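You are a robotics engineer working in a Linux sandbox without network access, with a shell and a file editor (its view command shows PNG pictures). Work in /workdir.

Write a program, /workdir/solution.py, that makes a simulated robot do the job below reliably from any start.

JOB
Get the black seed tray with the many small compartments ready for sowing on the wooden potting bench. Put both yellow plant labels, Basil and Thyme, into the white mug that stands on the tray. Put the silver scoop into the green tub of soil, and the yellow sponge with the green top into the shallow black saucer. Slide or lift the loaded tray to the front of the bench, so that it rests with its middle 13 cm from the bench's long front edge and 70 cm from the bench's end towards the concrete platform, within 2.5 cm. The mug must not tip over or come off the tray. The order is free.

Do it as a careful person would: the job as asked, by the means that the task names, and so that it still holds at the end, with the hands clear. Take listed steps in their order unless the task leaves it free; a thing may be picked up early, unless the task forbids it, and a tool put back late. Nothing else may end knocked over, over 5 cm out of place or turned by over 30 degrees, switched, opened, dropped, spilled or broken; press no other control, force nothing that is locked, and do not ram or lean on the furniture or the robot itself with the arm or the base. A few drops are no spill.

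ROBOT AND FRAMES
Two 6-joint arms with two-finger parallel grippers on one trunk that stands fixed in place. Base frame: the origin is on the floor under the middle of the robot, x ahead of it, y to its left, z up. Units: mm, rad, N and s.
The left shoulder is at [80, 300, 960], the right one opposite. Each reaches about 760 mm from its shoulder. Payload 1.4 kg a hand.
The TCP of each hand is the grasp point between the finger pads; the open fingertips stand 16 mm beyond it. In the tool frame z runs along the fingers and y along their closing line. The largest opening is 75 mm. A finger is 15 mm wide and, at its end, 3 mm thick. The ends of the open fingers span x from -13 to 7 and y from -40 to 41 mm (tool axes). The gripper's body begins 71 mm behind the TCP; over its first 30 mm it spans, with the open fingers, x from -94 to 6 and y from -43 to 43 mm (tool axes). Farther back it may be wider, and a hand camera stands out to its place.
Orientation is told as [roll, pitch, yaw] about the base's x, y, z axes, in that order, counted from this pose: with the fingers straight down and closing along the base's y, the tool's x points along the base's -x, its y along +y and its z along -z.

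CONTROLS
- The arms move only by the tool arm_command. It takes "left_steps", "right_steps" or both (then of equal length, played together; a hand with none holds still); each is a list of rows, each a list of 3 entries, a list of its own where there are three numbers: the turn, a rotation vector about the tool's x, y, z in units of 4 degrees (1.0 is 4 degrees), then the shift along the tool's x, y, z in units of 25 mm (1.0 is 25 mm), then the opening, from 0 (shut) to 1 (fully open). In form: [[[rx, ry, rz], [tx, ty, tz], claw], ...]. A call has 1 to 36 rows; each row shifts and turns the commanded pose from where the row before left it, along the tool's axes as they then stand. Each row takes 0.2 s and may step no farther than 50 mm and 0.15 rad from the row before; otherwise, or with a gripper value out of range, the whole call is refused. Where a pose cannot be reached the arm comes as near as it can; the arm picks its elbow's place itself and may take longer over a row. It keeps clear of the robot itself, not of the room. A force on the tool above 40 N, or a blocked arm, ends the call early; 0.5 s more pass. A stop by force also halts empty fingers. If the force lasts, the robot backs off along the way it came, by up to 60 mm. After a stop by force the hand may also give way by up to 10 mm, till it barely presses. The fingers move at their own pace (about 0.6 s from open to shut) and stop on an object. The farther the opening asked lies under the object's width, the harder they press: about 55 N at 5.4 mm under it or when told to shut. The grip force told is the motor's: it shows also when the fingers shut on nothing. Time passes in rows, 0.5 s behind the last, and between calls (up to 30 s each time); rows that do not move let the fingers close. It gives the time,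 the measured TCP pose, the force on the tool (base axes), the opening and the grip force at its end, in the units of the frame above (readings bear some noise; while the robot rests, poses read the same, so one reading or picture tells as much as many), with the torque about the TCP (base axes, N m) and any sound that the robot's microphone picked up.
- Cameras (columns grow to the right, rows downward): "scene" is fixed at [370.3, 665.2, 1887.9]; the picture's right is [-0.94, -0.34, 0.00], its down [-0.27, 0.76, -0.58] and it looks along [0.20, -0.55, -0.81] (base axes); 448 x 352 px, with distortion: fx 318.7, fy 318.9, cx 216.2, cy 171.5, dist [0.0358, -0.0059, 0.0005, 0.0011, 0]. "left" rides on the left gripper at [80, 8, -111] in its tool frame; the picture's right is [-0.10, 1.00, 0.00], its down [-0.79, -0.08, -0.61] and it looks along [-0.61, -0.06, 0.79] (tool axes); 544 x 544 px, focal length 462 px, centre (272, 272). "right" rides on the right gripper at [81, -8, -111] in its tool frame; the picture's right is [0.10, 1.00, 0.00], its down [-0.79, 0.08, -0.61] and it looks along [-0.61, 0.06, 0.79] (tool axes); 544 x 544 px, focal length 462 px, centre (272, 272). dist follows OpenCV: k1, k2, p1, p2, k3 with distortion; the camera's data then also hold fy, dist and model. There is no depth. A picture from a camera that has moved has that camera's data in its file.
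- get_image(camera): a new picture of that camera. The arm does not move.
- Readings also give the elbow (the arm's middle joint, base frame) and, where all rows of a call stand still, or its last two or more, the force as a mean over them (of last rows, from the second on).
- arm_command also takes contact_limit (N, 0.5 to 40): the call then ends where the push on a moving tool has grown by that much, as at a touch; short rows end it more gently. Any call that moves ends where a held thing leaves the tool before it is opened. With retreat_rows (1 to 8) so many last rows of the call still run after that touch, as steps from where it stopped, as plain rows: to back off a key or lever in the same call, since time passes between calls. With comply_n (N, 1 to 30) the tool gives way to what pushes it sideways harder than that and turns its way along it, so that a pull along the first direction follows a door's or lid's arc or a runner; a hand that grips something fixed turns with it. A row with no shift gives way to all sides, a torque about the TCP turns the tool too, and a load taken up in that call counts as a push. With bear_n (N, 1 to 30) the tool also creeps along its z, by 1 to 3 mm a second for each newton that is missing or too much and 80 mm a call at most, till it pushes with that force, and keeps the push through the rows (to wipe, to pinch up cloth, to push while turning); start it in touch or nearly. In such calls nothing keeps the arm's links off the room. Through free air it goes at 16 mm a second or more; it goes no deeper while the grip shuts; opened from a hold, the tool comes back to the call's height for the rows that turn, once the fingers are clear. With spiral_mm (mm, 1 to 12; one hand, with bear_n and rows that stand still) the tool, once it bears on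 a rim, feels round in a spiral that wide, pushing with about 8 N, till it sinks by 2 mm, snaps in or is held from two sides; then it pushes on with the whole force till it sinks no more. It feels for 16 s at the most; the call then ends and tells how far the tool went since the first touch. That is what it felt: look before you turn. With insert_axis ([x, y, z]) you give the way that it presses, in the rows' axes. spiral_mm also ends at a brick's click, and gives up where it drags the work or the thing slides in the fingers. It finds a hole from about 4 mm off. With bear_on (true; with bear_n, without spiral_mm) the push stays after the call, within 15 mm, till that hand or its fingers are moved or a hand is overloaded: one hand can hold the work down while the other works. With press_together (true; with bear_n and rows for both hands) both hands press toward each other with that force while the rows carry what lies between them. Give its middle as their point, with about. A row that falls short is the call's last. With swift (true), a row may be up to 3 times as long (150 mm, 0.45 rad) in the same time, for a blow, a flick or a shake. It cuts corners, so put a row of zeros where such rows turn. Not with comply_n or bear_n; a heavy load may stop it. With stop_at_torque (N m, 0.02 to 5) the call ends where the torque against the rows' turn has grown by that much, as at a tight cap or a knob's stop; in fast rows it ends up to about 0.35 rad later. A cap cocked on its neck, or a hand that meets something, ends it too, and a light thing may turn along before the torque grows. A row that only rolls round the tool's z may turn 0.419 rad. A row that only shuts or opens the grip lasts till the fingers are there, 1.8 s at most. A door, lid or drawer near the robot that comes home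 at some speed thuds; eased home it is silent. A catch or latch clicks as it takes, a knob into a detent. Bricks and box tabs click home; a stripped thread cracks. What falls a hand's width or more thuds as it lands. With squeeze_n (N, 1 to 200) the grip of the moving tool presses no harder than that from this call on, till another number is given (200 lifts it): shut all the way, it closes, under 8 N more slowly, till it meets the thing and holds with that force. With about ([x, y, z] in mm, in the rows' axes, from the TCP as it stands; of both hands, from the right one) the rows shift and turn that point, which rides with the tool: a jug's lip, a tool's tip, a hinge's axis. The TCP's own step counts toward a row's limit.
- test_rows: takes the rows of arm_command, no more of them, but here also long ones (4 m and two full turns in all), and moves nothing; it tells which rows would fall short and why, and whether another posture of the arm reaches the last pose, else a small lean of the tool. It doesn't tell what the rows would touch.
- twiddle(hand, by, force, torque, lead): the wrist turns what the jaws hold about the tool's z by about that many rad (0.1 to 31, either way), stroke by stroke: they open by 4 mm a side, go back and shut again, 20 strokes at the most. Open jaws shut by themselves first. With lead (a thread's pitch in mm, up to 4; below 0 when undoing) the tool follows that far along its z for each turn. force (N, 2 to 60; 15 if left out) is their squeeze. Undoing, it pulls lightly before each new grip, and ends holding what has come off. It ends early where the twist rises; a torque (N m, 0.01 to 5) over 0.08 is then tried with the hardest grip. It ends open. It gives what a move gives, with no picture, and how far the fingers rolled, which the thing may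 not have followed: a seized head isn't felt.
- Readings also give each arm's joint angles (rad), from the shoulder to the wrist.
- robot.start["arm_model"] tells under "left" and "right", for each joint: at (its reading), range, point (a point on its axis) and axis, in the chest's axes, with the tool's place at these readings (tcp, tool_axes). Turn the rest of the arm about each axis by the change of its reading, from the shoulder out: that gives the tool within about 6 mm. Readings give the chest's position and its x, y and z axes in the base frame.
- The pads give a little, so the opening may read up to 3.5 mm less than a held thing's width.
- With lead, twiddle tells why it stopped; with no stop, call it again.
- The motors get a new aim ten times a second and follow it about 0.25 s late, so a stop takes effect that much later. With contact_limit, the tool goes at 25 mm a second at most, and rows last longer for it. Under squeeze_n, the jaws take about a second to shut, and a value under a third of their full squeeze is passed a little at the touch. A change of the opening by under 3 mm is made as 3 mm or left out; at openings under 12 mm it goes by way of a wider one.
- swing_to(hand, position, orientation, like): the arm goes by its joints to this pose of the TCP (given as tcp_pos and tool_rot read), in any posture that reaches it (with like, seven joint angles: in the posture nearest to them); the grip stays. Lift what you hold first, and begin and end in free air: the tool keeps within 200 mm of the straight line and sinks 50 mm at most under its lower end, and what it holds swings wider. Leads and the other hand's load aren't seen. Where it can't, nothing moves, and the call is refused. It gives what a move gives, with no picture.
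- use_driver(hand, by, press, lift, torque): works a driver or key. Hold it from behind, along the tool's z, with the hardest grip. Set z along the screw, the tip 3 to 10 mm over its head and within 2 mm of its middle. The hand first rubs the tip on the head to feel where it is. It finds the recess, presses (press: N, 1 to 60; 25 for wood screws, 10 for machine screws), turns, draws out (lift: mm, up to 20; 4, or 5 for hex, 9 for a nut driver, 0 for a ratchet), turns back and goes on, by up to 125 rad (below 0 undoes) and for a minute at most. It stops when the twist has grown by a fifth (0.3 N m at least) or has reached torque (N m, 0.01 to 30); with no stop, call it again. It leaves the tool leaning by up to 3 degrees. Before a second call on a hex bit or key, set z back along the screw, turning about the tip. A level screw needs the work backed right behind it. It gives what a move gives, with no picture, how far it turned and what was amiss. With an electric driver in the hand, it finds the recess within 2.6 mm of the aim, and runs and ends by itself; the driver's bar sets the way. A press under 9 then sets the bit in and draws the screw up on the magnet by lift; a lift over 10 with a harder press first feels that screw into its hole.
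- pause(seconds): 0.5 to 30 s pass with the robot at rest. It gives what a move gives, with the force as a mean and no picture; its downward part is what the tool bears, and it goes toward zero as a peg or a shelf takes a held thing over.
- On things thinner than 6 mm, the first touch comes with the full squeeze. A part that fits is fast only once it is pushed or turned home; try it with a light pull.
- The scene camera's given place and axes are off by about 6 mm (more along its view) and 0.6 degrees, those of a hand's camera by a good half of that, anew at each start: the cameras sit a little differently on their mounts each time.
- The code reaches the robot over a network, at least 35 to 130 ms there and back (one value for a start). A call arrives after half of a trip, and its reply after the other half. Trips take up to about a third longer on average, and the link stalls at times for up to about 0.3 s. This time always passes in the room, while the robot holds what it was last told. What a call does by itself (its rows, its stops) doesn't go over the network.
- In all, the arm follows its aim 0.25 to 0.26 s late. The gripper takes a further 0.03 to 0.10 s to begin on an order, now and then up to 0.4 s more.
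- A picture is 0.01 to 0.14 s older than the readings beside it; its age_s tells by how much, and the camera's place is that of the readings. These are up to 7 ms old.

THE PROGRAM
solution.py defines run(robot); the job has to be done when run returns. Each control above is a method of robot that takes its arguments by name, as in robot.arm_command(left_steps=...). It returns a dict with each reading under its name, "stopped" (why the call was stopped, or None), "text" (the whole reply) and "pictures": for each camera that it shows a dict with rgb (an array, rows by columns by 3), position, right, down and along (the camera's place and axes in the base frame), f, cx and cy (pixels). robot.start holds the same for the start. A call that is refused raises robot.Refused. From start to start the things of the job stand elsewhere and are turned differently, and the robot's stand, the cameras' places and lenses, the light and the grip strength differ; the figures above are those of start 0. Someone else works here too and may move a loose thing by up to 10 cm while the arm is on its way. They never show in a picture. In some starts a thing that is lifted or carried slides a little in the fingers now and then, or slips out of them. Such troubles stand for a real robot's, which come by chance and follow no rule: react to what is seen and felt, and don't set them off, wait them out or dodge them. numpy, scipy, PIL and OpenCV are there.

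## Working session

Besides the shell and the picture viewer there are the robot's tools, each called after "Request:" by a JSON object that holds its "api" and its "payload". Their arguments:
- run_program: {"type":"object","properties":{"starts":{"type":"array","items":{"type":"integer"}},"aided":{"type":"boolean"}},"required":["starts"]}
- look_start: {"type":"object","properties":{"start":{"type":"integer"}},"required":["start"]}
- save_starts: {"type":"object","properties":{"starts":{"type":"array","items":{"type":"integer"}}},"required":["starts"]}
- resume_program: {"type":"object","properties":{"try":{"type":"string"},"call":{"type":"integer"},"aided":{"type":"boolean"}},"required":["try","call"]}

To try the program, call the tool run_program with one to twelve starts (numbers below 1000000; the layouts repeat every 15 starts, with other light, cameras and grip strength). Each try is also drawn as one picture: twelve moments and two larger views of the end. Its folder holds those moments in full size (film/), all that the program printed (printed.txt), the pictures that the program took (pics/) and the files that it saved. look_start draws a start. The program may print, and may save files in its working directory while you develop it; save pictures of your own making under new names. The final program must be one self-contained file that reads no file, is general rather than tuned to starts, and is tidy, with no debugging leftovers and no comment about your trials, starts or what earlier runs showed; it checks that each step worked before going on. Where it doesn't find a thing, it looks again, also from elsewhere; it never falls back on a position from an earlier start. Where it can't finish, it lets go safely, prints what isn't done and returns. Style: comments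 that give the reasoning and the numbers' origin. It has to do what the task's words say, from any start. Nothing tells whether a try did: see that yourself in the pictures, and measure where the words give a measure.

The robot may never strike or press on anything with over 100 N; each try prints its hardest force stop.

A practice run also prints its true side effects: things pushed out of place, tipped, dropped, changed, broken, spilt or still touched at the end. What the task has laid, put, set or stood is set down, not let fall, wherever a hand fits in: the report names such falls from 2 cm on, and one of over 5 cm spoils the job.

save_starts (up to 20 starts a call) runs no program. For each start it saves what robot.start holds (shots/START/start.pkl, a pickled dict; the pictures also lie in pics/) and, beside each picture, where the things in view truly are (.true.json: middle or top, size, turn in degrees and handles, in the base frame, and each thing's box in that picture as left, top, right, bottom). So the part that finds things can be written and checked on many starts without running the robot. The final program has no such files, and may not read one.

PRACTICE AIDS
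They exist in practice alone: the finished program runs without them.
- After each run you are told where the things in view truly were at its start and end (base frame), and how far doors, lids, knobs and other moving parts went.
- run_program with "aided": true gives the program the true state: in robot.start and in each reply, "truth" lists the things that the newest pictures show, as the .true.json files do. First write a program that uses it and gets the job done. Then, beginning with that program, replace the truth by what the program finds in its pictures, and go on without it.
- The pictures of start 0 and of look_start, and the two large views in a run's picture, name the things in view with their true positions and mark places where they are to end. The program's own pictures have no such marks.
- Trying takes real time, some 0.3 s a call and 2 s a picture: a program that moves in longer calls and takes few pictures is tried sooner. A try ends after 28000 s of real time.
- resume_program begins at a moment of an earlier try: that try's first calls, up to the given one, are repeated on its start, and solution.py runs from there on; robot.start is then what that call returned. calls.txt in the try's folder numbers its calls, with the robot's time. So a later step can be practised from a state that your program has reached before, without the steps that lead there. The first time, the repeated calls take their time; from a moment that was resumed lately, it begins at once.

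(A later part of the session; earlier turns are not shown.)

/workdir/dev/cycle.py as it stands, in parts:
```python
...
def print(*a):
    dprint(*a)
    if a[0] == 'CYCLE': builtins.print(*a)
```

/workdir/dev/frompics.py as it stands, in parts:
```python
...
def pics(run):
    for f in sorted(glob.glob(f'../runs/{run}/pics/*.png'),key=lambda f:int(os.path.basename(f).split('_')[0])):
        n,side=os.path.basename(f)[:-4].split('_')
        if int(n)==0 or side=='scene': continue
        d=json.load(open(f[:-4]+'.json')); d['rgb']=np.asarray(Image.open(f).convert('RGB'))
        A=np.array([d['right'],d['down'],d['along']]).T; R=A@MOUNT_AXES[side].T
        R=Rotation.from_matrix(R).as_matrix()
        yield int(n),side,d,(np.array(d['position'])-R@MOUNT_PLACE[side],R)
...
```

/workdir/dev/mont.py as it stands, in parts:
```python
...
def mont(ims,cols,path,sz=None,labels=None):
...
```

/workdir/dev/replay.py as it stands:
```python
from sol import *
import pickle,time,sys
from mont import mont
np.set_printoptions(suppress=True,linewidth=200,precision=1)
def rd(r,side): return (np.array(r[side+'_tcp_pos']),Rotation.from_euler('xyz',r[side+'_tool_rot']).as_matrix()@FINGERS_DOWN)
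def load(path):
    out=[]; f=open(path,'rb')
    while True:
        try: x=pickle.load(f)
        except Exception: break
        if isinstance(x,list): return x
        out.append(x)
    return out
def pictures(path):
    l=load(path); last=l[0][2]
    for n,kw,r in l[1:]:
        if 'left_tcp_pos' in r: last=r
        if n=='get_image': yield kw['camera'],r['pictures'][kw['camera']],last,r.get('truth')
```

```bash
cd /workdir/dev; cat src/e_find.py src/f_plan.py
```

```text
# ---------------------------------------------------------------- finding things

def silhouette(view, things):
    """The pixels that things would cover in a picture."""
    mask = np.zeros(view.free.shape, np.uint8)
    for thing in things:
        for body in thing.bodies():
            hull = cv2.convexHull(np.round(view.project(body) * 16).astype(np.int32))
            if thing.colour == "rim":
                cv2.polylines(mask, [hull], True, 1, 3, shift=4)
            else:
                cv2.fillConvexPoly(mask, hull, 1, shift=4)
    return mask


def without(views, things):
    """Copies of pictures that leave out where the things stand."""
    copies = [copy.copy(view) for view in views]
    for view in copies:
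        view.free = view.free * (1 - cv2.dilate(silhouette(view, things), disc(3)))
    return copies


def evidence(view, kind):
    """For each pixel, 1 if it speaks for this kind of thing, down to -1 if against it."""
    def like(colour):
        return view.likeness[colour].astype(np.float32) / 255

    if kind is Mug:
        image = like("rim")
    elif kind is Label:              # closed over the lettering
        image = 2 * cv2.morphologyEx(like("yellow"), cv2.MORPH_CLOSE, disc(2)) - 1
    elif kind in (Tray, Saucer):     # their glints, and what is in or over them, say little
        image = like("black") - like("wood") - 0.2 * (like("silver") + like("sponge"))
    elif kind in (Tub, Sponge):      # nor do the soil, or the sheen on the sponge's top
        image = like(kind.colour) - like("wood") - 0.2 * like("metal")
    elif kind is Scoop:              # much of it mirrors the wood
        image = 1.35 * np.minimum(1.5 * like("silver"), 1) - 0.35
    else:
        image = 2 * like(kind.colour) - 1
    return image * view.free


def seen_share(view, thing):
    """How much of a thing's outline lies in the free part of a picture."""
    return float(view.sample(view.free, np.vstack(thing.bodies())[None]).mean())


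def best_views(views, thing, count=5):
    """The pictures that show the most of a thing from nearest; those located on the grain go first."""
    def worth(view):
        return seen_share(view, thing) / np.linalg.norm(view.c - thing.frame()[0]) * (0.2 + view.located)

    best = sorted(views, key=worth, reverse=True)[:count]
    return [view for view in best if seen_share(view, thing) > 0.15]


def climb(score, start, steps, finest):
    """Maximises a score by steps along each coordinate, halving them down to a share finest."""
    best, value, scale = np.array(start, float), score(np.array(start, float)), 1.0
    while scale >= finest:
        before = value
        for k in np.nonzero(steps)[0]:
            for sign in (1, -1):
                trial = best.copy()
                trial[k] += sign * scale * steps[k]
                if (result := score(trial)) > value:
                    best, value = trial, result
                    break
        if value == before:
            scale /= 2
    return best, value


def covered(things, views, images):
    """The sum of the images within the things' silhouettes."""
    return sum(cv2.sumElems(cv2.copyTo(image, silhouette(view, things)))[0]
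               for view, image in zip(views, images))


def fit(things, views, step=4.0, leaning=False):
    """Shifts and turns things of one kind till they cover the most evidence; gives that too.
    Leaning ones may also rise and tip."""
    kind = type(things[0])
    steps = step * np.tile([1, 1, leaning, leaning, leaning, kind.period > 0], len(things))
    by, value = 0 * steps, 0.0

    def moved(by):
        return [thing.moved(*each) for thing, each in zip(things, by.reshape(-1, 2, 3))]

    def on_lines(by):
        points = moved(by)[0].to_world(kind.lines[1])[None]
        return sum(view.sample(image, points).sum() for view, image in zip(views, images))

    if kind is not Mug:
        images = [evidence(view, kind) for view in views]
        by, value = climb(lambda by: covered(moved(by), views, images), by, steps, 0.06)
    for sigma in (8, 4, 2) if kind.lines else ():
        images = [blur(view.likeness[kind.lines[0]], sigma) for view in views]
        by, value = climb(on_lines, by, steps * sigma / 8, 0.1)
    return moved(by), value


def agreement(things, views):
    """1 if the things' colour fills their silhouettes and ends there, about 0 for a chance place."""
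    inner, outer = [], []
    for view in views:
        image, mask = evidence(view, type(things[0])), silhouette(view, things)
        inner.append(image[(mask & view.free) > 0])
        outer.append(image[(cv2.dilate(mask, disc(12)) - cv2.dilate(mask, disc(3))) & view.free > 0])
    inner, outer = np.concatenate(inner + [[]]), np.concatenate(outer + [[]])
    if min(len(inner), len(outer)) < 150:        # too few pixels to tell
        return 0.0
    return float(inner.mean() - outer.mean()) / (1 if isinstance(things[0], Mug) else 2)


def overlaid(views, images, points):
    """The mean of images at points; each counts by how finely it shows a level there."""
    total, weight = 0.0, 0.3
    for view, image in zip(views, images):
        sharp = np.minimum(1e3 * (view.c[2] - BENCH_Z) / np.linalg.norm(points - view.c, axis=2) ** 2, 4) ** 2
        total += view.sample(image, points) * sharp
        weight += view.sample(view.free.astype(np.float32), points) * sharp
    return (total / weight).astype(np.float32)


def candidates(kind, views, centre, half, taken, count):
    """The places where a kind's ground plan best matches all pictures laid over each other,
    leaving out those that other things have taken."""
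    sample = kind((0, 0, 0))
    points = np.vstack(sample.bodies())
    reach = np.linalg.norm(points[:, :2], axis=1).max() + 15
    step = 2.0 if kind in (Label, Mug) else 4.0
    grid = Grid(centre, np.add(half, reach), step)
    images = [blur(evidence(view, kind), 1.5) for view in views]
    # A tall thing smears away from the cameras at its foot, and towards them at its top.
    levels = points[:, 2].mean() + np.array([-0.8, 0.8]) * points[:, 2].std()
    fused = np.minimum(*(overlaid(views, images, grid.points(z)) for z in levels))
    fused -= fused.min()
    level = grid.points(sample.z)
    patch = Grid((0, 0), step * (int(reach / step) + 0.5), step).points(sample.z) + [step / 2, step / 2, 0]
    found, vacant = [], (np.abs(level[..., :2] - centre[:2]) < half).all(2)
    for thing in taken:
        vacant &= thing.outside(level, flat=True) > 0
    for yaw in np.arange(0, kind.period or 1, 8):
        gap = kind((0, 0, yaw)).outside(patch, flat=True)
        if kind is Mug:
            gap = np.abs(np.linalg.norm(patch[..., :2], axis=2) - 43) - 3
        inside, ring = gap < 0, (gap > 2) & (gap < 14)
        match = vacant * cv2.filter2D(fused, -1, inside / inside.sum() - 0.5 * ring / ring.sum(),
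                                      borderType=cv2.BORDER_CONSTANT)
        for row, column in np.argwhere((match == cv2.dilate(match, disc(4))) & (match > 0.6 * match.max())):
            found.append((match[row, column], kind((*grid.to_world((column, row)), yaw))))
    chosen = []                  # the best ones that differ by more than fit() makes up for
    for _, thing in sorted(found, key=lambda item: -item[0]):
        if all(np.linalg.norm(thing.xy - other.xy) > 12
               or abs(wrap(thing.yaw - other.yaw, kind.period or 1)) > 20 for other in chosen):
            chosen.append(thing)
        if len(chosen) == count:
            break
    return chosen


def find(kind, views, centre, half, taken):
    """The best match of a kind within half of centre, and its agreement."""
    best = None, 0.0
    for guess in candidates(kind, views, centre, half, taken, 4):
        some = best_views(views, guess)
        things = fit([guess], some)[0]
        quality = agreement(things, some)
        if quality > best[1] and (np.abs(things[0].xy - centre[:2]) < np.add(half, 20)).all():
            best = things[0], quality
    if kind is Sponge and best[0]:       # one that has slipped may lean on the saucer's rim
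        some = best_views(views, best[0])
        things = fit(best[:1], some, leaning=True)[0]
        if (quality := agreement(things, some)) > best[1] + 0.1:
            best = things[0], quality
    return best


def find_labels(views, centre, half, taken, count):
    """One label, or two that may lie across each other, and their agreement."""
    guesses = candidates(Label, views, centre, half, taken, 3 if count == 1 else 30)
    if not guesses:
        return [], 0.0
    groups = []
    for first in guesses[:4]:
        some = best_views(views, first, 4)
        images = [evidence(view, Label) for view in some]
        masks = {id(guess): [silhouette(view, [guess]) for view in some] for guess in guesses}

        def added(other):
            return sum(image[theirs > mine].sum() for image, theirs, mine
                       in zip(images, masks[id(other)], masks[id(first)]))

        partners = sorted((other for other in guesses if other is not first), key=added, reverse=True)
        groups += [[first]] if count == 1 else [[first, other] for other in partners[:2]]
    some = list({id(view): view for group in groups[:1] for label in group
                 for view in best_views(views, label, 3)}.values())
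    labels = max((fit(group, some, 2.0) for group in groups), key=lambda result: result[1], default=[[]])[0]
    return labels, min((agreement(labels, best_views(views, label, 3)) for label in labels), default=0.0)


def filled(vessel, kind, views):
    """The share of a vessel's mouth that shows a kind's colour, in the pictures that see it best.
    Only plain colour counts, as the sheen on a wall is faintly like silver."""
    mouth, rim = vessel.hollow[1::2]
    points = Grid(vessel.xy, mouth, 2.0).points(vessel.z + rim)
    points = points[np.linalg.norm(points[..., :2] - vessel.xy, axis=2) < mouth - 4][None]
    shares = []
    for view in best_views(views, vessel):
        if (seen := view.sample(view.free, points)).mean() > 0.3:
            shares.append((view.sample(view.likeness[kind.colour], points) > 200).sum() / seen.sum())
    note("filled", vessel.name, np.array(shares) * 100)
    return float(np.mean(shares)) if shares else 0.0


def find_corner(views):
    """The bench's front corner at the robot's left, towards the concrete platform, as a flat pose
    whose yaw points to the back; and how sharp the fainter of its two edges is.

    Along an edge the light board meets the dark below it: at the board's top, or, where a camera
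    looks at that side of it, at its underside."""
    grid = Grid((600, 100), (250, 750), 2.0)
    points, steps = grid.points(BENCH_Z), []
    for axis, inward in ((0, 1), (1, -1)):
        total, seen = 0, 1.0
        for view in views:
            level = points - BOARD * UP * (inward * (points[..., axis:axis + 1] - view.c[axis]) > 0)
            free = cv2.erode(view.sample(view.free, level) * view.resolves(level), disc(3))
            light = blur(np.log(view.sample(blur(view.rgb[..., 0], 0.8), level) + 12), 1)
            total = total + np.clip(inward * np.gradient(light, axis=1 - axis), -0.08, 0.08) * free
            seen = seen + free
        steps.append((total / seen).astype(np.float32))

    def line_scores(image, points):
        cells = grid.to_cell(points).astype(np.float32)
        return cv2.remap(image, cells[..., 0], cells[..., 1], cv2.INTER_LINEAR).sum(1)

    best = -np.inf, None         # of all pairs of square lines where the robot may have the bench
    depths, widths = np.arange(370.0, 600), np.arange(430.0, 820)
    for yaw in np.arange(-12, 12.1, 0.25):
        back, left = heading(yaw), heading(yaw + 90)
        front = line_scores(steps[0], depths[:, None, None] * back + np.arange(-600, 600, 4)[:, None] * left)
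        along = depths[front.argmax()] + np.arange(0, 300, 4)
        end = line_scores(steps[1], widths[:, None, None] * left + along[:, None] * back)
        if front.max() + end.max() > best[0]:
            corner = depths[front.argmax()] * back + widths[end.argmax()] * left
            best = front.max() + end.max(), at(corner, yaw), min(front.max() / 300, end.max() / 75)
    return best[1:]


def edge_shown(label, other, views):
    """How plainly a label's edge shows where it crosses the other: only the upper one's does."""
    points = Grid(label.xy, 60, 0.5).points(label.z + 3)
    gap = label.outside(points, flat=True)
    edge = points[(np.abs(gap) < 0.25) & (other.outside(points, flat=True) < -2)]
    if len(edge) < 10:
        return 0.0
    normal = np.stack([label.outside(edge + step, flat=True) - label.outside(edge - step, flat=True)
                       for step in np.eye(3) / 2], -1)
    across = edge[:, None] + normal[:, None] * np.arange(-2.5, 2.6, 0.5)[:, None]
    contrasts = []
    for view in views:
        seen = view.sample(view.free, across).min(1) > 0
        if seen.mean() > 0.5:
            profile = view.sample(blur(view.rgb, 0.5).sum(2), across[seen])
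            profile = cv2.blur(profile, (1, 7))
            contrasts.append(np.percentile(profile[:, :5].max(1) - profile[:, 3:].min(1), 35))
    return float(np.mean(contrasts)) if contrasts else 0.0


def fit_held(grip, view, tool):
    """The grip as a picture of the hand shows it. Between flat fingers a thing can only slide along
    them and turn about their closing line; a slide is believed if it explains the picture far better."""
    image = evidence(view, grip.kind)

    def slid(by):
        slide = np.array([by[0], 0, by[1]]), turn(1, np.radians(by[2]))
        return grip._replace(pose=compose(grip.pose, slide))

    def shown(by):
        return [grip.kind.in_space(slid(by).frame(tool))]

    def score(by):       # where the picture leaves a slide open, it is taken to be small
        return covered(shown(by), [view], [image]) - 40 * np.abs(by).sum()

    by = max((climb(score, (0, 0, angle), np.full(3, 4.0), 0.1) for angle in (0, -20, 20)),
             key=lambda result: result[1])[0]
    before, after = (agreement(shown(each), [view]) for each in (np.zeros(3), by))
    note("hold", view.opening, by, before, after)
    return slid(by) if after > max(grip.kind.enough, before + 0.12) else grip


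# ---------------------------------------------------------------- planning

# The functions of this part give (cost, option) pairs; a cost of 1 is about a degree off the best.

def label_grips(label, others, side):
    """A flat label can only be pinched by its edges, with the fingertips on the bench: across the
    stem, along the head beside the stem, or across the head. The last grip of the list serves when
    the head points at the robot, and takes the label into the mug head first."""
    azimuth = bearing(at(label.xy, 0) - SWIVEL[side])
    for yaw, place, opening, width, cost in ((0, (0, 0), 26, 11, 10), (90, (35, -19), 48, 35.5, 0),
                                             (-90, (35, 19), 48, 35.5, 0), (0, (39, 0), 75, 62, 15),
                                             (180, (-36, 0), 26, 11, 70)):
        # The wrist is softest in the arm's plane: fingers far apart in it may miss the 2 mm edge.
        cost += 0.8 * width * abs(np.sin(np.radians(label.yaw + yaw - azimuth)))
        for tilt in range(-15, 46, 5):
            R = attitude(yaw, tilt)
            corners = np.array([[-8, 0, 15.5], [6, 0, 15.5]]) @ R.T      # of a fingertip
            touch = corners[corners[:, 2].argmin()] if abs(tilt) > 5 else corners.mean(0)
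            grip = Grip(Label, (at(place, -corners[:, 2].min()) - at(touch, 0), R), opening, width)
            # The fingers' way over the bench should not cross the other label.
            p, R = grip.tool(label.frame())
            way = p + np.array([(x, sign * y / 2, 15) for x in (-8, 6) for sign in (1, -1)
                                for y in (width + 2, (width + opening) / 2, opening + 6)]) @ R.T
            crowded = any((other.outside(way, flat=True) < 1).any() for other in others)
            yield cost + abs(tilt) + 150 * crowded, grip


def label_places(grip, mug, side, second):
    """Where a label may be let go. It leans away from the robot, and settles that way; so the
    first goes in further back and the second in front of it. Its foot should come as near to the
    mug's floor (gap) as the fingers' room at the rim allows."""
    head_first = grip.pose[1][0, 0] > 0.5
    azimuth = bearing(at(mug.xy, 0) - SWIVEL[side])
    for yaw, steep, gap in itertools.product(range(-45, 46, 15), range(60, 91, 5), (5, 15, 25, 35, 45)):
        R = turn(2, np.radians(azimuth + yaw)) @ turn(1, -np.radians(steep))
        run = (75 - gap) / np.tan(np.radians(steep))         # from its foot to the rim's height
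        # The 62 mm head has less play in the mug than the stem, and has to stay nearer its middle.
        ahead = (-6 if second else 2) - 0.25 * run if head_first else (-13 if second else 2) - 0.5 * run
        foot = at(mug.xy, mug.z + Mug.hollow[2] + gap) + ahead * heading(azimuth + yaw)
        yield (abs(steep - 75) + abs(yaw) / 3 + 0.7 * gap,
               (foot + 52.5 * R[:, 0], R @ turn(2, np.pi * head_first)))


def sponge_grips():
    """Across its width. Being soft and light, it gives way to fingers that stand a little askew."""
    for flip, tilt, roll, askew, back in itertools.product((0, 180), range(0, 56, 5), (0, -10, 10),
                                                           (0, -10, 10), (0, 12, 24)):
        R = turn(2, np.radians(flip + askew)) @ turn(0, np.radians(roll)) @ attitude(0, tilt)
        yield (abs(tilt - 35) + 2 * abs(roll) + 3 * abs(askew) + back,
               Grip(Sponge, (at(-back * heading(flip), 21 + abs(roll) / 2), R), 75, 60))


def sponge_places(grip, saucer, side):
    """Flat on the middle of the saucer's floor, best with the hand in the arm's plane."""
    square = bearing(at(saucer.xy, 0) - SWIVEL[side]) - bearing(-grip.pose[1][:, 0])
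    for yaw in range(-60, 61, 10):
        yield abs(yaw), (at(saucer.xy, saucer.z + Saucer.hollow[2]), turn(2, np.radians(square + yaw)))


def scoop_grips():
    """Across the handle, best near the blade. It is round, so the hand may lean to either side of it."""
    for flip, tilt, roll, u in itertools.product((0, 180), range(-20, 51, 10), range(-40, 41, 10),
                                                 (45, 60, 75)):
        R = turn(1, -SCOOP_RISE) @ turn(0, np.radians(roll)) @ attitude(flip, tilt)
        yield (abs(tilt - 15) / 3 + abs(roll) / 2 + (u - 45) / 2,
               Grip(Scoop, (np.array([u, 0, 15.5 + u * SCOOP_RISE]) - 3 * R[:, 2], R), 46, 18))


def scoop_places(tub):
    """The scoop is longer than the tub is wide: its tip stands on the soil, 60 mm from the middle,
    and its handle lies on the opposite rim, or comes to lie there."""
    for yaw, pitch, roll in itertools.product(range(0, 360, 15), (24, 28, 32), (0, -12, 12, -24, 24)):
        R = turn(2, np.radians(yaw)) @ turn(1, -np.radians(pitch)) @ turn(0, np.radians(roll))
        tip = at(tub.xy, tub.z + Tub.hollow[2]) - 60 * heading(yaw)
        yield 3 * (pitch - 24) + abs(roll), (tip + 109 * R[:, 0], R)


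def tray_grips(tray, mug, way):
    """On a rib or the rim, with the fingertips 14 mm deep in the cells beside it. The tray follows
    best if the pull goes through the middle of its weight, most of which is the mug's."""
    across = np.cross(UP, way) / np.linalg.norm(way)
    cells_u, cells_v = (Tray.ribs_u[1:] + Tray.ribs_u[:-1]) / 2, (Tray.ribs_v[1:] + Tray.ribs_v[:-1]) / 2
    ribs = [(u, v, yaw) for u in cells_u for v in Tray.ribs_v for yaw in (0, 180)]
    ribs += [(u, v, yaw) for u in Tray.ribs_u for v in cells_v for yaw in (90, -90)]
    for (u, v, yaw), tilt in itertools.product(ribs, range(0, 51, 5)):
        R = attitude(yaw, tilt)
        lever = (tray.to_world([u, v, 0]) - at((tray.xy + 2 * mug.xy) / 3, 0)) @ across
        yield (abs(lever) + abs(tilt - 25) / 2,
               Grip(Tray, (np.array([u, v, 38]) - 15 * R[:, 2] + tilt / 10 * heading(yaw), R), 32, 10))
```

```bash
cd /workdir/dev; cat u5.py; cat drop.py; cat ed.py; cat frompics.py; cat build.py; ls /workdir /workdir/* -d | head -40; ls /workdir/tries 2>/dev/null | tail -30
```

```text
from replay import load
import glob,re,numpy as np,collections
tot=collections.Counter(); lost=collections.Counter(); starts=collections.defaultdict(lambda:[0,0])
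for f in sorted(glob.glob('../runs/0[12]*/log.pkl')):
    run=f.split('/')[2]
    if int(run[:3])<14 or run[:3] in('017','019'): continue
    L=load(f); held=None
    for k,(n,kw,r) in enumerate(L):
        if n!='arm_command': continue
        side='left' if 'left_steps' in kw else 'right'
        if kw.get('squeeze_n'):
            w=r[side+'_opening']; sq=kw['squeeze_n']
            kind={8:'sponge',55:'scoop',12:'tray',10:'drag'}.get(sq,'label%d'%min((11,35,62),key=lambda a:abs(a-w)))
            if w>4: tot[kind]+=1; held=(kind,r['time_s'],np.array(r[side+'_tcp_pos']),r[side+'_grip_force']); starts[run][0]+=1
        if r['stopped'] and 'left the tool' in r['stopped'] and held:
            lost[held[0]]+=1; starts[run][1]+=1
            print(run,held[0],'grip N',held[3],'after %.1fs'%(r['time_s']-held[1]),'moved',np.round(np.array(r[side+'_tcp_pos'])-held[2]),re.search(r'row \d+',r['stopped'])[0],'of',len(kw[side+'_steps']))
print(tot,lost); print('runs',len(starts),'with slips',sum(v[1]>0 for v in starts.values()))
# practice only: let things fall on purpose along the carry
import random
RNG = random.Random()
DROPS = {Label: 1, Sponge: 1, Scoop: 1}
SHARE = (0.15, 0.9)
_go, _follow, _init = Job.go, Hand.follow, Job.__init__
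def _init2(self, robot):
    _init(self, robot); RNG.seed(int(np.asarray(robot.start['pictures']['scene']['rgb']).sum()))
def _go2(self, hand, pose, near=None, step=32):
    hand.drop = bool(hand.held and near and DROPS.get(hand.held.kind, 0) > 0)
    try: return _go(self, hand, pose, near, step)
    finally: hand.drop = False
def _follow2(self, path, rest=0, **o):
    if not getattr(self, 'drop', False): return _follow(self, path, rest, **o)
    self.drop = False; DROPS[self.held.kind] -= 1
    share = RNG.uniform(*SHARE); k = max(1, int(len(path) * share))
    _follow(self, path[:k]); p, R = self.held.frame(self.pose()); dprint('DROP', self.held.kind.name, round(share, 2), p, R[2])
    self.claw = min(1, (self.held.width + 14) / 75); _follow(self, path[k:k + 1], 3); self.claw = 0; _follow(self, [], 8)
    raise Failed('dropped on purpose')
Job.go, Hand.follow, Job.__init__ = _go2, _follow2, _init2
import glob
def sub(f,a,b,n=1):
    hits=[g for g in sorted(glob.glob('src/*.py')) if a in open(g).read()]
    g='src/'+f if 'src/'+f in hits else (hits[0] if len(hits)==1 else None)
    assert g,(f,a,hits)
    s=open(g).read(); assert s.count(a)==n,(f,a,s.count(a)); open(g,'w').write(s.replace(a,b))
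# sweeps rebuilt from the pics folder of an unaided run
from sw import *
import json
from PIL import Image
def pics(run):
    for f in sorted(glob.glob(f'../runs/{run}/pics/*.png'),key=lambda f:int(os.path.basename(f).split('_')[0])):
        n,side=os.path.basename(f)[:-4].split('_')
        if int(n)==0 or side=='scene': continue
        d=json.load(open(f[:-4]+'.json')); d['rgb']=np.asarray(Image.open(f).convert('RGB'))
        A=np.array([d['right'],d['down'],d['along']]).T; R=A@MOUNT_AXES[side].T
        R=Rotation.from_matrix(R).as_matrix()
        yield int(n),side,d,(np.array(d['position'])-R@MOUNT_PLACE[side],R)
def sweeps2(run):
    P=list(pics(run)); out=[]; i=0
    while i+22<=len(P):
        if all(P[i+k][1]=='right' for k in range(11)) and all(P[i+11+k][1]=='left' for k in range(11)) and P[i][3][0][2]>1050 and P[i][3][0][1]<-470:
            out.append(P[i:i+22]); i+=22
        else: i+=1
    return out
def build2(P):
    S=Survey()
    for k,(n,side,d,reading) in enumerate(P):
        S.add(View(d,side,reading,75.0),np.zeros((0,4))); S.views[-1].n=n
        if k in (10,21): S.calibrate_mount(side)
    return S
def cache2(run):
    os.makedirs('sw2',exist_ok=True)
    for n,P in enumerate(sweeps2(run)):
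        f=f'sw2/{run}_{n}.pkl'
        if os.path.exists(f): continue
        S=build2(P)
        for v in S.views: v.likeness=None; v.descriptors=None
        S.pairs=[]
        pickle.dump((S,{}),open(f,'wb'))
def get2(name):
    S,truth=pickle.load(open(f'sw2/{name}.pkl','rb'))
    for v in S.views: v.sort_colours()
    return S
if __name__=='__main__':
    for r in sys.argv[1:]: cache2(r)
import sys,glob,os,re
here=os.path.dirname(os.path.abspath(__file__))
src=''.join(open(f).read() for f in sorted(glob.glob(here+'/src/*.py')))
open(here+'/sol.py','w').write(src)
if len(sys.argv)>1:
    if sys.argv[1]=='final':
        out=re.sub(r'(?m)^ *(note|state|check)\(.*\n','',src)
    else:
        out=src+''.join('\n\n'+open(here+'/'+f).read() for f in sys.argv[1:])
    compile(out,'solution.py','exec')
    open(here+'/../solution.py','w').write(out)
/workdir
/workdir/dev
/workdir/pics
/workdir/runs
/workdir/shots
/workdir/solution.py
/workdir/start0
```

```bash
cd /workdir/dev; cat dbg.py; cat sw.py; cat mont.py; cat stop.py; cat moved.py
```

```text
import pickle, os, time, builtins
DBG = open('debug.txt', 'w', buffering=1)
def dprint(*a): builtins.print(*a, file=DBG)
np.set_printoptions(suppress=True, linewidth=200, precision=1)
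def pack(r):
    if not r.get('pictures'): return r
    return {**r, 'pictures': {k: {**v, 'rgb': np.asarray(v['rgb'])} for k, v in r['pictures'].items()}}
class Spy:
    def __init__(s, robot):
        s.r = robot; s.start = robot.start; s.Refused = robot.Refused; s.truth = {}; s.f = open('log.pkl', 'wb')
        s.note('start', {}, robot.start)
    def note(s, name, kw, r):
        pickle.dump((name, kw, r), s.f); s.f.flush()
        if r.get('truth'):
            t = r['truth']; t = t['things'] if isinstance(t, dict) else t
            d = {}
            for x in t: d.setdefault(x['name'], []).append(x)
            s.truth.update(d)
    def __getattr__(s, name):
        f = getattr(s.r, name)
        def call(**kw):
            r = f(**kw); s.note(name, kw, r); return r
        return call
def state(h, tag=''):
    r = h.reply; p, R = h.pose(); s = h.side
    dprint(tag, 't', r['time_s'], 'true', p, 'read-aim', h.reading()[0] - h.aim[0], np.degrees(rot_vector(h.reading()[1] @ h.aim[1].T)), 'roll %.1f' % np.degrees(np.arcsin(R[2, 1])), 'F', r[s + '_contact_force'], 'open', r[s + '_opening'], r[s + '_grip_force'], r['stopped'], [v for k, v in r.items() if 'reach' in k or 'sound' in k])
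def labels(spy): return [(x['centre'], x['yaw'], x['tilt'], x['foot_top_z']) for x in spy.truth['plant label']]
def note(*a): dprint(*[round(x,2) if isinstance(x,float) else x for x in a])
def check(job, tag, hand, vessel):
    spy = job.left.robot
    if not spy.truth: return
    vn, tn = {Mug: ('enamel mug', 'plant label'), Saucer: ('black pot saucer', 'sponge'), Tub: ('green soil tub', 'soil scoop')}[vessel]
    m = at(spy.truth[vn][0]['centre'], 880) - [16 * (vessel is Mug), 0, 0]
    dprint(' ', tag, 'truth', [(np.array(x['centre']) - m, x.get('tilt'), x.get('foot_top_z')) for x in spy.truth[tn]], 'believed', None if hand.held is None else hand.held.frame(hand.pose())[0] - at(job.things[vessel].xy, 880))
main = run
def run(robot): main(Spy(robot))
SEEN = open('seen.pkl', 'wb')
_seen_again, _look, _survey_bench = Job.seen_again, Hand.look, Job.survey_bench
def _look2(self, *a):
    v = _look(self, *a); self.last_view = v; return v
def _seen2(self, hand, kind, *a):
    old = self.things[kind]; under = [l.pose for l in self.under]; r = _seen_again(self, hand, kind, *a); v = hand.last_view
    pickle.dump(dict(kind=kind.__name__, pose=old.pose, z=old.z, axes=old.axes, under=under, c=v.c, R=v.R, f=v.f, centre=v.centre, rgb=v.rgb, free=v.free, ok=r is not None), SEEN); SEEN.flush(); return r
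def _survey2(self):
    v = _survey_bench(self); spy = self.left.robot
    dprint('survey at', self.left.reply['time_s'], 'in_mug', self.in_mug, labels(spy) if spy.truth else ''); return v
Hand.look, Job.seen_again, Job.survey_bench = _look2, _seen2, _survey2

def print(*a): builtins.print(*a); dprint(*a)
# sweeps of a run, rebuilt offline and cached (light: no likeness)
from replay import *
import sol,glob,os
sol.note=lambda *a:None
def sweeps(run):
    """index ranges of complete sweeps in a log"""
    P=list(pictures(glob.glob(f'../runs/{run}*/log.pkl')[0])); out=[]; i=0
    while i+22<=len(P):
        if all(P[i+k][0]=='right' for k in range(11)) and all(P[i+11+k][0]=='left' for k in range(11)) and P[i][2]['right_tcp_pos'][2]>1050 and P[i][2]['right_tcp_pos'][1]<-470:
            out.append(P[i:i+22]); i+=22
        else: i+=1
    return out
def build(P):
    S=Survey()
    for k,(side,pic,r,_) in enumerate(P):
        S.add(View(pic,side,rd(r,side),r[side+'_opening']),np.zeros((0,4)))
        if k in (10,21): S.calibrate_mount(side)
    return S
def cache(run,which=None):
    os.makedirs('sw',exist_ok=True)
    for n,P in enumerate(sweeps(run)):
        f=f'sw/{run}_{n}.pkl'
        if os.path.exists(f) or (which and n not in which): continue
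        S=build(P); truth={}
        for x in P:
            t=x[3]; t=t['things'] if isinstance(t,dict) else (t or []); d={}
            for y in t: d.setdefault(y['name'],[]).append(y)
            for k,v in d.items():
                if len(v)>=len(truth.get(k,[])): truth[k]=v
        for v in S.views: v.likeness=None; v.descriptors=None
        S.pairs=[]
        pickle.dump((S,truth),open(f,'wb'))
def get(name):
    S,truth=pickle.load(open(f'sw/{name}.pkl','rb'))
    for v in S.views: v.sort_colours()
    return S,truth
def overlay(v,things,col=(255,0,0)):
    im=v.rgb.copy()
    for th in things:
        m=silhouette(v,[th]); cs,_=cv2.findContours(m,cv2.RETR_LIST,cv2.CHAIN_APPROX_NONE); cv2.drawContours(im,cs,-1,col,1)
    return im
if __name__=='__main__':
    for r in sys.argv[1:]: cache(r)
import sys,pickle,cv2,numpy as np
def mont(ims,cols,path,sz=None,labels=None):
    out=[]
    for i,im in enumerate(ims):
        im=np.ascontiguousarray(im)
        if im.ndim==2: im=np.dstack([im]*3)
        if sz: 
            k=sz/max(im.shape[:2]); im=cv2.resize(im,None,fx=k,fy=k,interpolation=cv2.INTER_AREA if k<1 else cv2.INTER_CUBIC)
        im=im.copy(); cv2.putText(im,str(labels[i] if labels else i),(5,20),0,0.7,(255,0,0),2); out.append(im)
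    h=max(i.shape[0] for i in out); w=max(i.shape[1] for i in out)
    M=np.zeros((h*((len(out)+cols-1)//cols),w*cols,3),np.uint8)
    for i,im in enumerate(out): M[i//cols*h:i//cols*h+im.shape[0],i%cols*w:i%cols*w+im.shape[1]]=im
    cv2.imwrite(path,M[...,::-1])
class Halt(BaseException): pass
def _halt(self): raise Halt()
_put_labels = Job.put_labels
def _labels_then_halt(self):
    try: _put_labels(self)
    except Failed as e: print('FAILED', e)
    spy = self.left.robot; spy.get_image(camera='left'); dprint('end', labels(spy))
    raise Halt()
Job.put_labels = _labels_then_halt
_run = run
def run(robot):
    try: _run(robot)
    except Halt: pass
# practice only: believe the vessels, the tray and the things to be elsewhere, as if they had been moved
import random
RNG = random.Random()
LEFT = {Saucer: 1, Mug: 1, Tub: 1, Tray: 1}
_put, _slide, _init = Job.put, Job.slide_tray, Job.__init__
def _init2(self, robot):
    _init(self, robot); RNG.seed(int(np.asarray(robot.start['pictures']['scene']['rgb']).sum()))
def mislead(job, kinds, keep):
    for _ in range(200):
        way = RNG.uniform(25, 100) * heading(RNG.uniform(0, 360)); new = job.things[kinds[0]].moved(way)
        if all(new.outside(at(job.things[k].xy, 0), flat=True) > 70 for k in keep if k in job.things) and 540 < new.xy[0] < 715:
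            for k in kinds: job.things[k] = job.things[k].moved(way)
            return dprint('MISLED', kinds[0].name, way)
def _put2(self, kind, vessel, *a):
    if LEFT[vessel] and vessel in self.things:
        LEFT[vessel] -= 1; mislead(self, [Tray, Mug] if vessel is Mug else [vessel], [kind] + [Brush] * (vessel is Saucer))
    return _put(self, kind, vessel, *a)
def _slide2(self):
    if LEFT[Tray]: LEFT[Tray] -= 1; mislead(self, [Tray, Mug], [])
    return _slide(self)
_slide2.__name__ = 'slide_tray'
Job.put, Job.slide_tray, Job.__init__ = _put2, _slide2, _init2
```

```bash
cd /workdir/dev; timeout 550 python3 u5.py; ls ../runs | tail -40; for r in ../runs/02[346]_*; do echo $r $(grep -c "left the tool\|slipped" $r/printed.txt); done
```

```text
015_start35 label35 grip N 14.1 after 10.3s moved [ 60. 192. 234.] row 25 of 33
015_start41 label62 grip N 14.2 after 22.1s moved [ 69. 180. 129.] row 6 of 6
016_start35 label35 grip N 10.5 after 16.8s moved [ 62. 225. 193.] row 7 of 8
016_start36 label11 grip N 10.1 after 2.7s moved [-2. -1. 40.] row 9 of 9
016_start41 label35 grip N 9.2 after 17.5s moved [ 65. 217. 179.] row 8 of 8
018_start50 label35 grip N 13.8 after 9.8s moved [ 60. 177. 207.] row 23 of 34
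022_start64 label62 grip N 13.6 after 4.2s moved [ 1. -2. 46.] row 12 of 12
022_start64 scoop grip N 51.0 after 5.2s moved [20.  1. 71.] row 4 of 28
025_start76 label35 grip N 12.0 after 7.1s moved [ 8. 20. 92.] row 6 of 32
027_start80 label35 grip N 10.5 after 23.4s moved [ 14.  65. 250.] row 25 of 27
027_start83 label62 grip N 12.4 after 4.3s moved [ 4. -1. 44.] row 11 of 11
Counter({'label35': 61, 'sponge': 50, 'tray': 40, 'scoop': 36, 'label62': 16, 'label11': 12}) Counter({'label35': 6, 'label62': 3, 'label11': 1, 'scoop': 1})
runs 44 with slips 10
019_start54
019_start55
020_start48
021_start57
021_start58
021_start59
021_start60
021_start61
021_start62
022_start59
022_start60
022_start61
022_start63
022_start64
022_start66
023_start67
023_start68
023_start69
023_start70
023_start71
023_start72
024_start73
024_start74
024_start75
024_start76
024_start77
024_start78
025_start74
025_start75
025_start76
026_start79
026_start80
026_start81
026_start82
026_start83
026_start84
027_start73
027_start80
027_start81
027_start83
../runs/023_start67 0
../runs/023_start68 0
../runs/023_start69 0
../runs/023_start70 0
../runs/023_start71 0
../runs/023_start72 0
../runs/024_start73 0
../runs/024_start74 1
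../runs/024_start75 1
../runs/024_start76 1
../runs/024_start77 0
../runs/024_start78 0
../runs/026_start79 1
../runs/026_start80 2
../runs/026_start81 0
../runs/026_start82 0
../runs/026_start83 2
../runs/026_start84 1
```

```bash
cd /workdir/runs; for r in 026_start83 026_start82 026_start79; do echo == $r; cat $r/printed.txt | cut -c1-260; done; head -20 026_start83/calls.txt; wc -l 026_start83/calls.txt; ls 026_start83
```

```text
== 026_start83
Looking again, as the right arm was stopped: stopped in row 29 (right hand): the held thing left the tool; the commanded pose is now the measured one.
Looking again, as the scoop could not be gripped.
Looking again, as the right arm was stopped: stopped in row 33 (right hand): the held thing left the tool; the commanded pose is now the measured one.
Looking again, as the label was not found.
Looking again, as the label was not found.
Looking again, as the left arm was stopped: out of reach.
Not done: the labels are not both known to be in the mug.
== 026_start82
The job is done.
== 026_start79
Looking again, as the right arm was stopped: stopped in row 25 (right hand): the held thing left the tool; the commanded pose is now the measured one.
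Looking again, as the label was not found.
Looking again, as the label was not found.
Looking again, as the label was not found.
Not done: the labels are not both known to be in the mug.
1 2.8 s arm_command
2 5.6 s arm_command
3 8.5 s arm_command
4 11.3 s arm_command
5 14.1 s arm_command
6 14.2 s get_image
7 17.3 s arm_command
8 17.4 s get_image
9 20.4 s arm_command
10 20.5 s get_image
11 23.2 s arm_command
12 23.3 s get_image
13 25.9 s arm_command
14 26.0 s get_image
15 30.3 s arm_command
16 30.4 s get_image
17 33.2 s arm_command
18 33.3 s get_image
19 36.4 s arm_command
20 36.4 s get_image
593 026_start83/calls.txt
calls.txt
film
film.png
pics
printed.txt
solution.py
```

View /workdir/runs/026_start83/film.png

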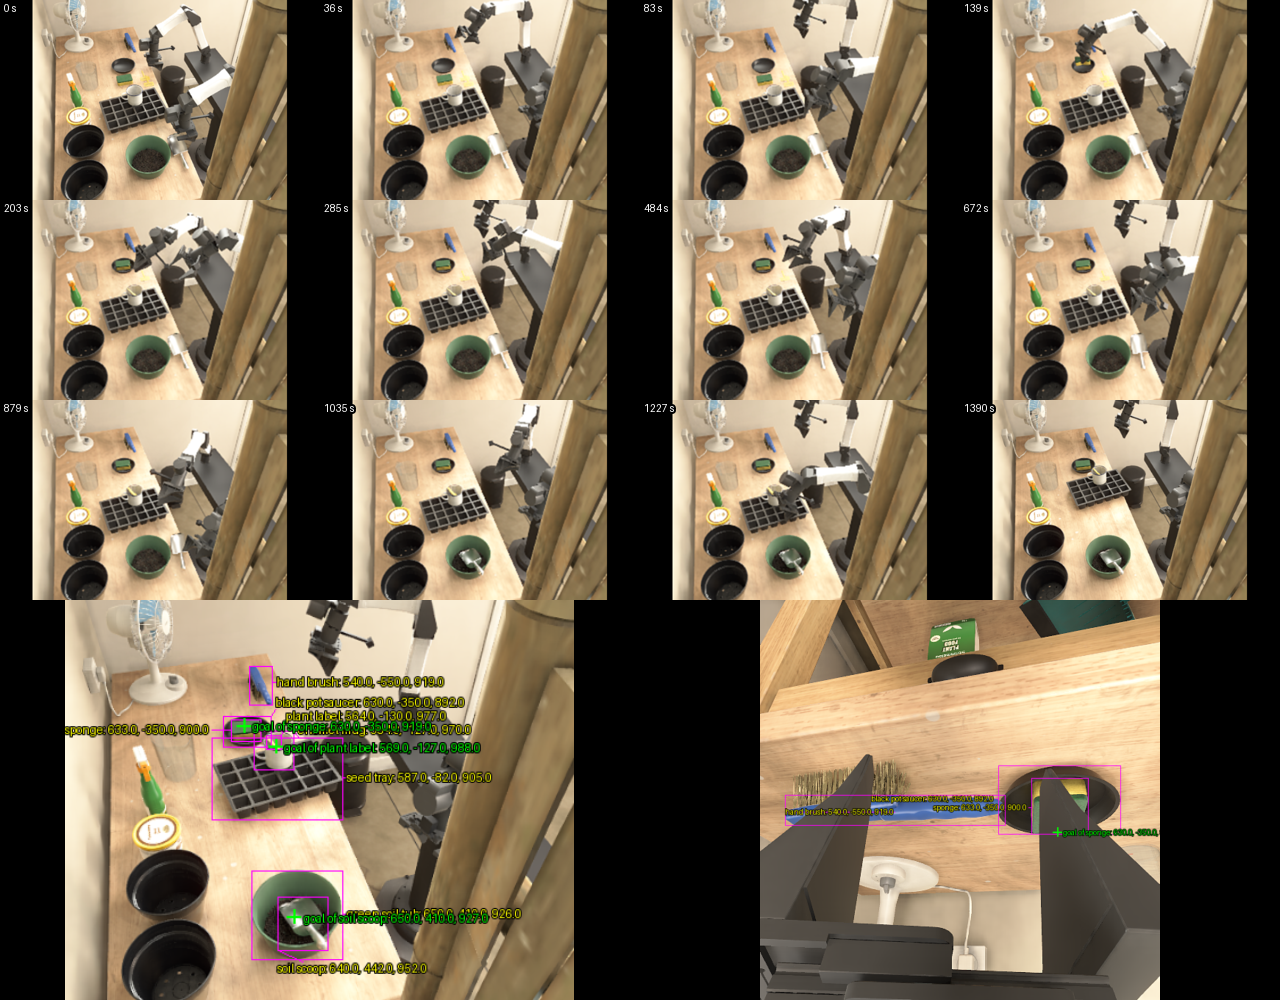

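```bash
cd /workdir/runs; ls 026_start83/pics/*.png | wc -l; ls 026_start83/pics/*.png | xargs -n1 basename | tr '\n' ' ' | sed 's/.png//g'; ls 026_start83/film
```

```text
201
000_left 000_right 000_scene 008_right 011_right 013_right 016_right 018_right 021_right 023_right 026_right 028_right 032_right 034_right 038_left 041_left 043_left 046_left 048_left 051_left 053_left 056_left 058_left 062_left 064_left 069_right 077_right 082_right 086_right 087_right 102_right 109_right 117_right 122_right 134_right 136_right 138_right 140_right 143_right 145_right 147_right 149_right 152_right 155_right 157_right 161_left 163_left 165_left 167_left 170_left 172_left 174_left 176_left 178_left 182_left 184_left 190_left 196_left 206_left 209_left 212_left 218_left 224_left 234_left 237_left 240_left 245_left 250_left 254_left 256_left 262_left 269_left 278_left 281_left 284_left 287_right 290_right 292_right 294_right 296_right 298_right 300_right 302_right 304_right 307_right 310_right 313_left 315_left 317_left 319_left 321_left 323_left 325_left 328_left 330_left 333_left 335_left 341_right 348_right 352_right 362_right 364_right 366_right 368_right 370_right 372_right 374_right 376_right 379_right 382_right 384_right 387_left 389_left 391_left 393_left 395_left 397_left 399_left 402_left 404_left 407_left 409_left 415_left 422_left 429_left 432_left 436_left 440_left 453_right 466_right 472_right 474_right 476_right 478_right 480_right 483_right 485_right 487_right 489_right 492_right 494_right 497_left 499_left 501_left 503_left 505_left 507_left 509_left 511_left 514_left 517_left 519_left 522_right 524_right 526_right 528_right 530_right 532_right 534_right 536_right 538_right 542_right 544_right 547_left 549_left 551_left 553_left 555_left 557_left 559_left 561_left 563_left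 566_left 568_left 572_left 575_left 578_left 581_left 583_left 603_right 605_right 607_right 609_right 611_right 613_right 615_right 617_right 619_right 622_right 624_right 627_left 629_left 631_left 633_left 635_left 637_left 640_left 642_left 644_left 647_left 649_left 00_0s.png
01_36s.png
02_83s.png
03_139s.png
04_203s.png
05_285s.png
06_484s.png
07_672s.png
08_879s.png
09_1035s.png
10_1227s.png
11_1390s.png
```

```bash
cd /workdir/dev; cat > v1.py <<'E'
import sys,glob,os,numpy as np
from PIL import Image
from mont import mont
run=sys.argv[1]; ns=[int(a) for a in sys.argv[4:]]
fs=[glob.glob(f'../runs/{run}/pics/{n:03d}_*.png')[0] for n in ns]
mont([np.asarray(Image.open(f).convert('RGB')) for f in fs],int(sys.argv[2]),'a.png',int(sys.argv[3]),[os.path.basename(f)[:-4] for f in fs])
E
python3 v1.py 026_start83 5 300 190 196 206 209 212 218 224 234 245 250 254 256 262 269 415 422 429 432 436 440
```

```text
(no output)
```

View /workdir/dev/a.png

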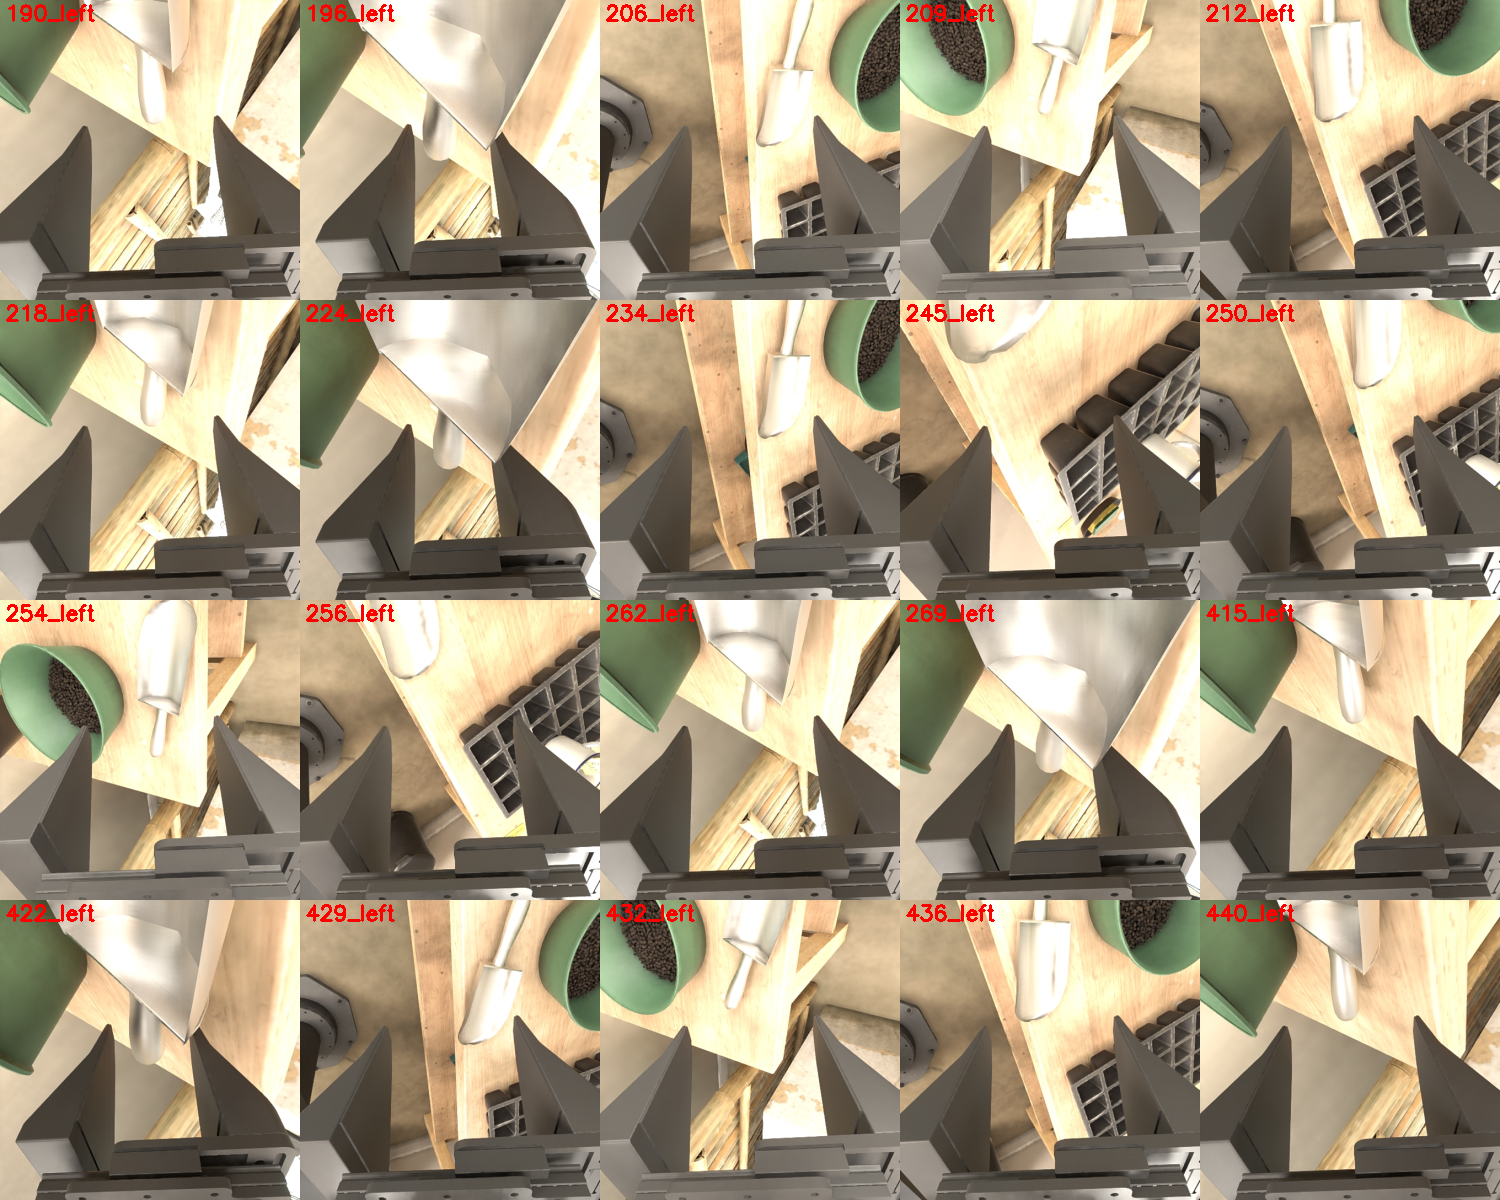

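```bash
cd /workdir/dev; cat plan2.py; cat > v2.py <<'E'
from frompics import *
np.set_printoptions(suppress=True,precision=1)
P={n:(side,d,rd_) for n,side,d,rd_ in pics('026_start83')}
for n in (190,196,218,224,262,269,415,422,440):
    p,R=P[n][2]; print(n,p,'z',R[:,2].round(2).tolist(),'y',R[:,1].round(2).tolist())
E
python3 v2.py; sed -n 160,200p ../runs/026_start83/calls.txt | tr '\n' ';'
```

```text
# offline: run the planning of each step with a fake robot
from plan1 import *
class Stop(Exception): pass
def dry(j,step):
    out=[]
    def note(*a):
        if a[0] in('drag','plan'): out.append(' '.join(str(np.round(x)) if not isinstance(x,str) else x for x in a))
    sol.note=note; sol.state=lambda *a:None
    def go(hand,pose,*a,**k):
        if out and out[-1].startswith('plan'): raise Stop
    j.go=go; j.park=lambda h:None; j.seen_again=lambda h,k,w:j.things[k]; j.search=lambda *a:None
    for h in j.hands:
        h.pose=lambda h=h:own_pose(h,PARKED)
        for m in('grip','move','settle','advance'): setattr(h,m,lambda *a,**k:None)
    t=time.process_time()
    try: step()
    except Stop: pass
    except Failed as e: out.append('FAILED %s'%e)
    return '; '.join(out)+' %.0fs'%(time.process_time()-t)
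if __name__=='__main__':
  for n in map(int,sys.argv[2:]):
    j=job_of(n); r=[]
    if 'S' in sys.argv[1]: r.append(dry(j,j.put_sponge)); j.things[Sponge]=Sponge(j.things[Saucer].pose)
    if 'L' in sys.argv[1]:
        r.append(dry(j,j.put_labels)); j.things[Label]=j.under.pop(); j.in_mug=1; r.append(dry(j,j.put_labels))
    if 'C' in sys.argv[1]: r.append(dry(j,j.put_scoop))
    print(n,'\n     '.join(r),flush=True)
190 [459.1 443.  954.5] z [0.6, 0.47, -0.65] y [-0.75, 0.07, -0.66]
196 [493.7 465.7 917. ] z [0.61, 0.47, -0.64] y [-0.75, 0.06, -0.66]
218 [463.6 427.7 957.5] z [0.62, 0.45, -0.65] y [-0.75, 0.09, -0.65]
224 [497.3 456.6 917.8] z [0.62, 0.45, -0.64] y [-0.75, 0.09, -0.66]
262 [460.6 415.1 958.3] z [0.62, 0.44, -0.65] y [-0.75, 0.1, -0.65]
269 [496.2 443.  918.5] z [0.62, 0.45, -0.64] y [-0.75, 0.1, -0.65]
415 [460.2 446.4 957.3] z [0.68, 0.34, -0.65] y [-0.73, 0.23, -0.65]
422 [503.2 465.2 918.1] z [0.69, 0.35, -0.64] y [-0.72, 0.22, -0.66]
440 [460.7 447.5 955.4] z [0.69, 0.33, -0.65] y [-0.72, 0.26, -0.64]
160 349.0 s arm_command;161 350.2 s arm_command;162 353.1 s arm_command;163 354.2 s arm_command;164 354.3 s get_image;165 356.5 s arm_command;166 358.1 s arm_command;167 359.3 s arm_command;168 367.2 s arm_command;169 371.0 s arm_command;170 378.9 s arm_command;171 379.7 s arm_command;172 379.8 s get_image;173 387.9 s arm_command;174 388.7 s arm_command;175 388.8 s get_image;176 397.0 s arm_command;177 397.8 s arm_command;178 397.9 s get_image;179 406.8 s arm_command;180 410.2 s arm_command;181 418.0 s arm_command;182 418.8 s arm_command;183 418.9 s get_image;184 420.1 s arm_command;185 421.7 s arm_command;186 422.9 s arm_command;187 425.5 s arm_command;188 426.9 s arm_command;189 427.0 s get_image;190 429.2 s arm_command;191 430.8 s arm_command;192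 432.4 s arm_command;193 440.3 s arm_command;194 443.7 s arm_command;195 451.6 s arm_command;196 452.4 s arm_command;197 452.5 s get_image;198 460.6 s arm_command;199 461.4 s arm_command;200 461.5 s get_image;
```

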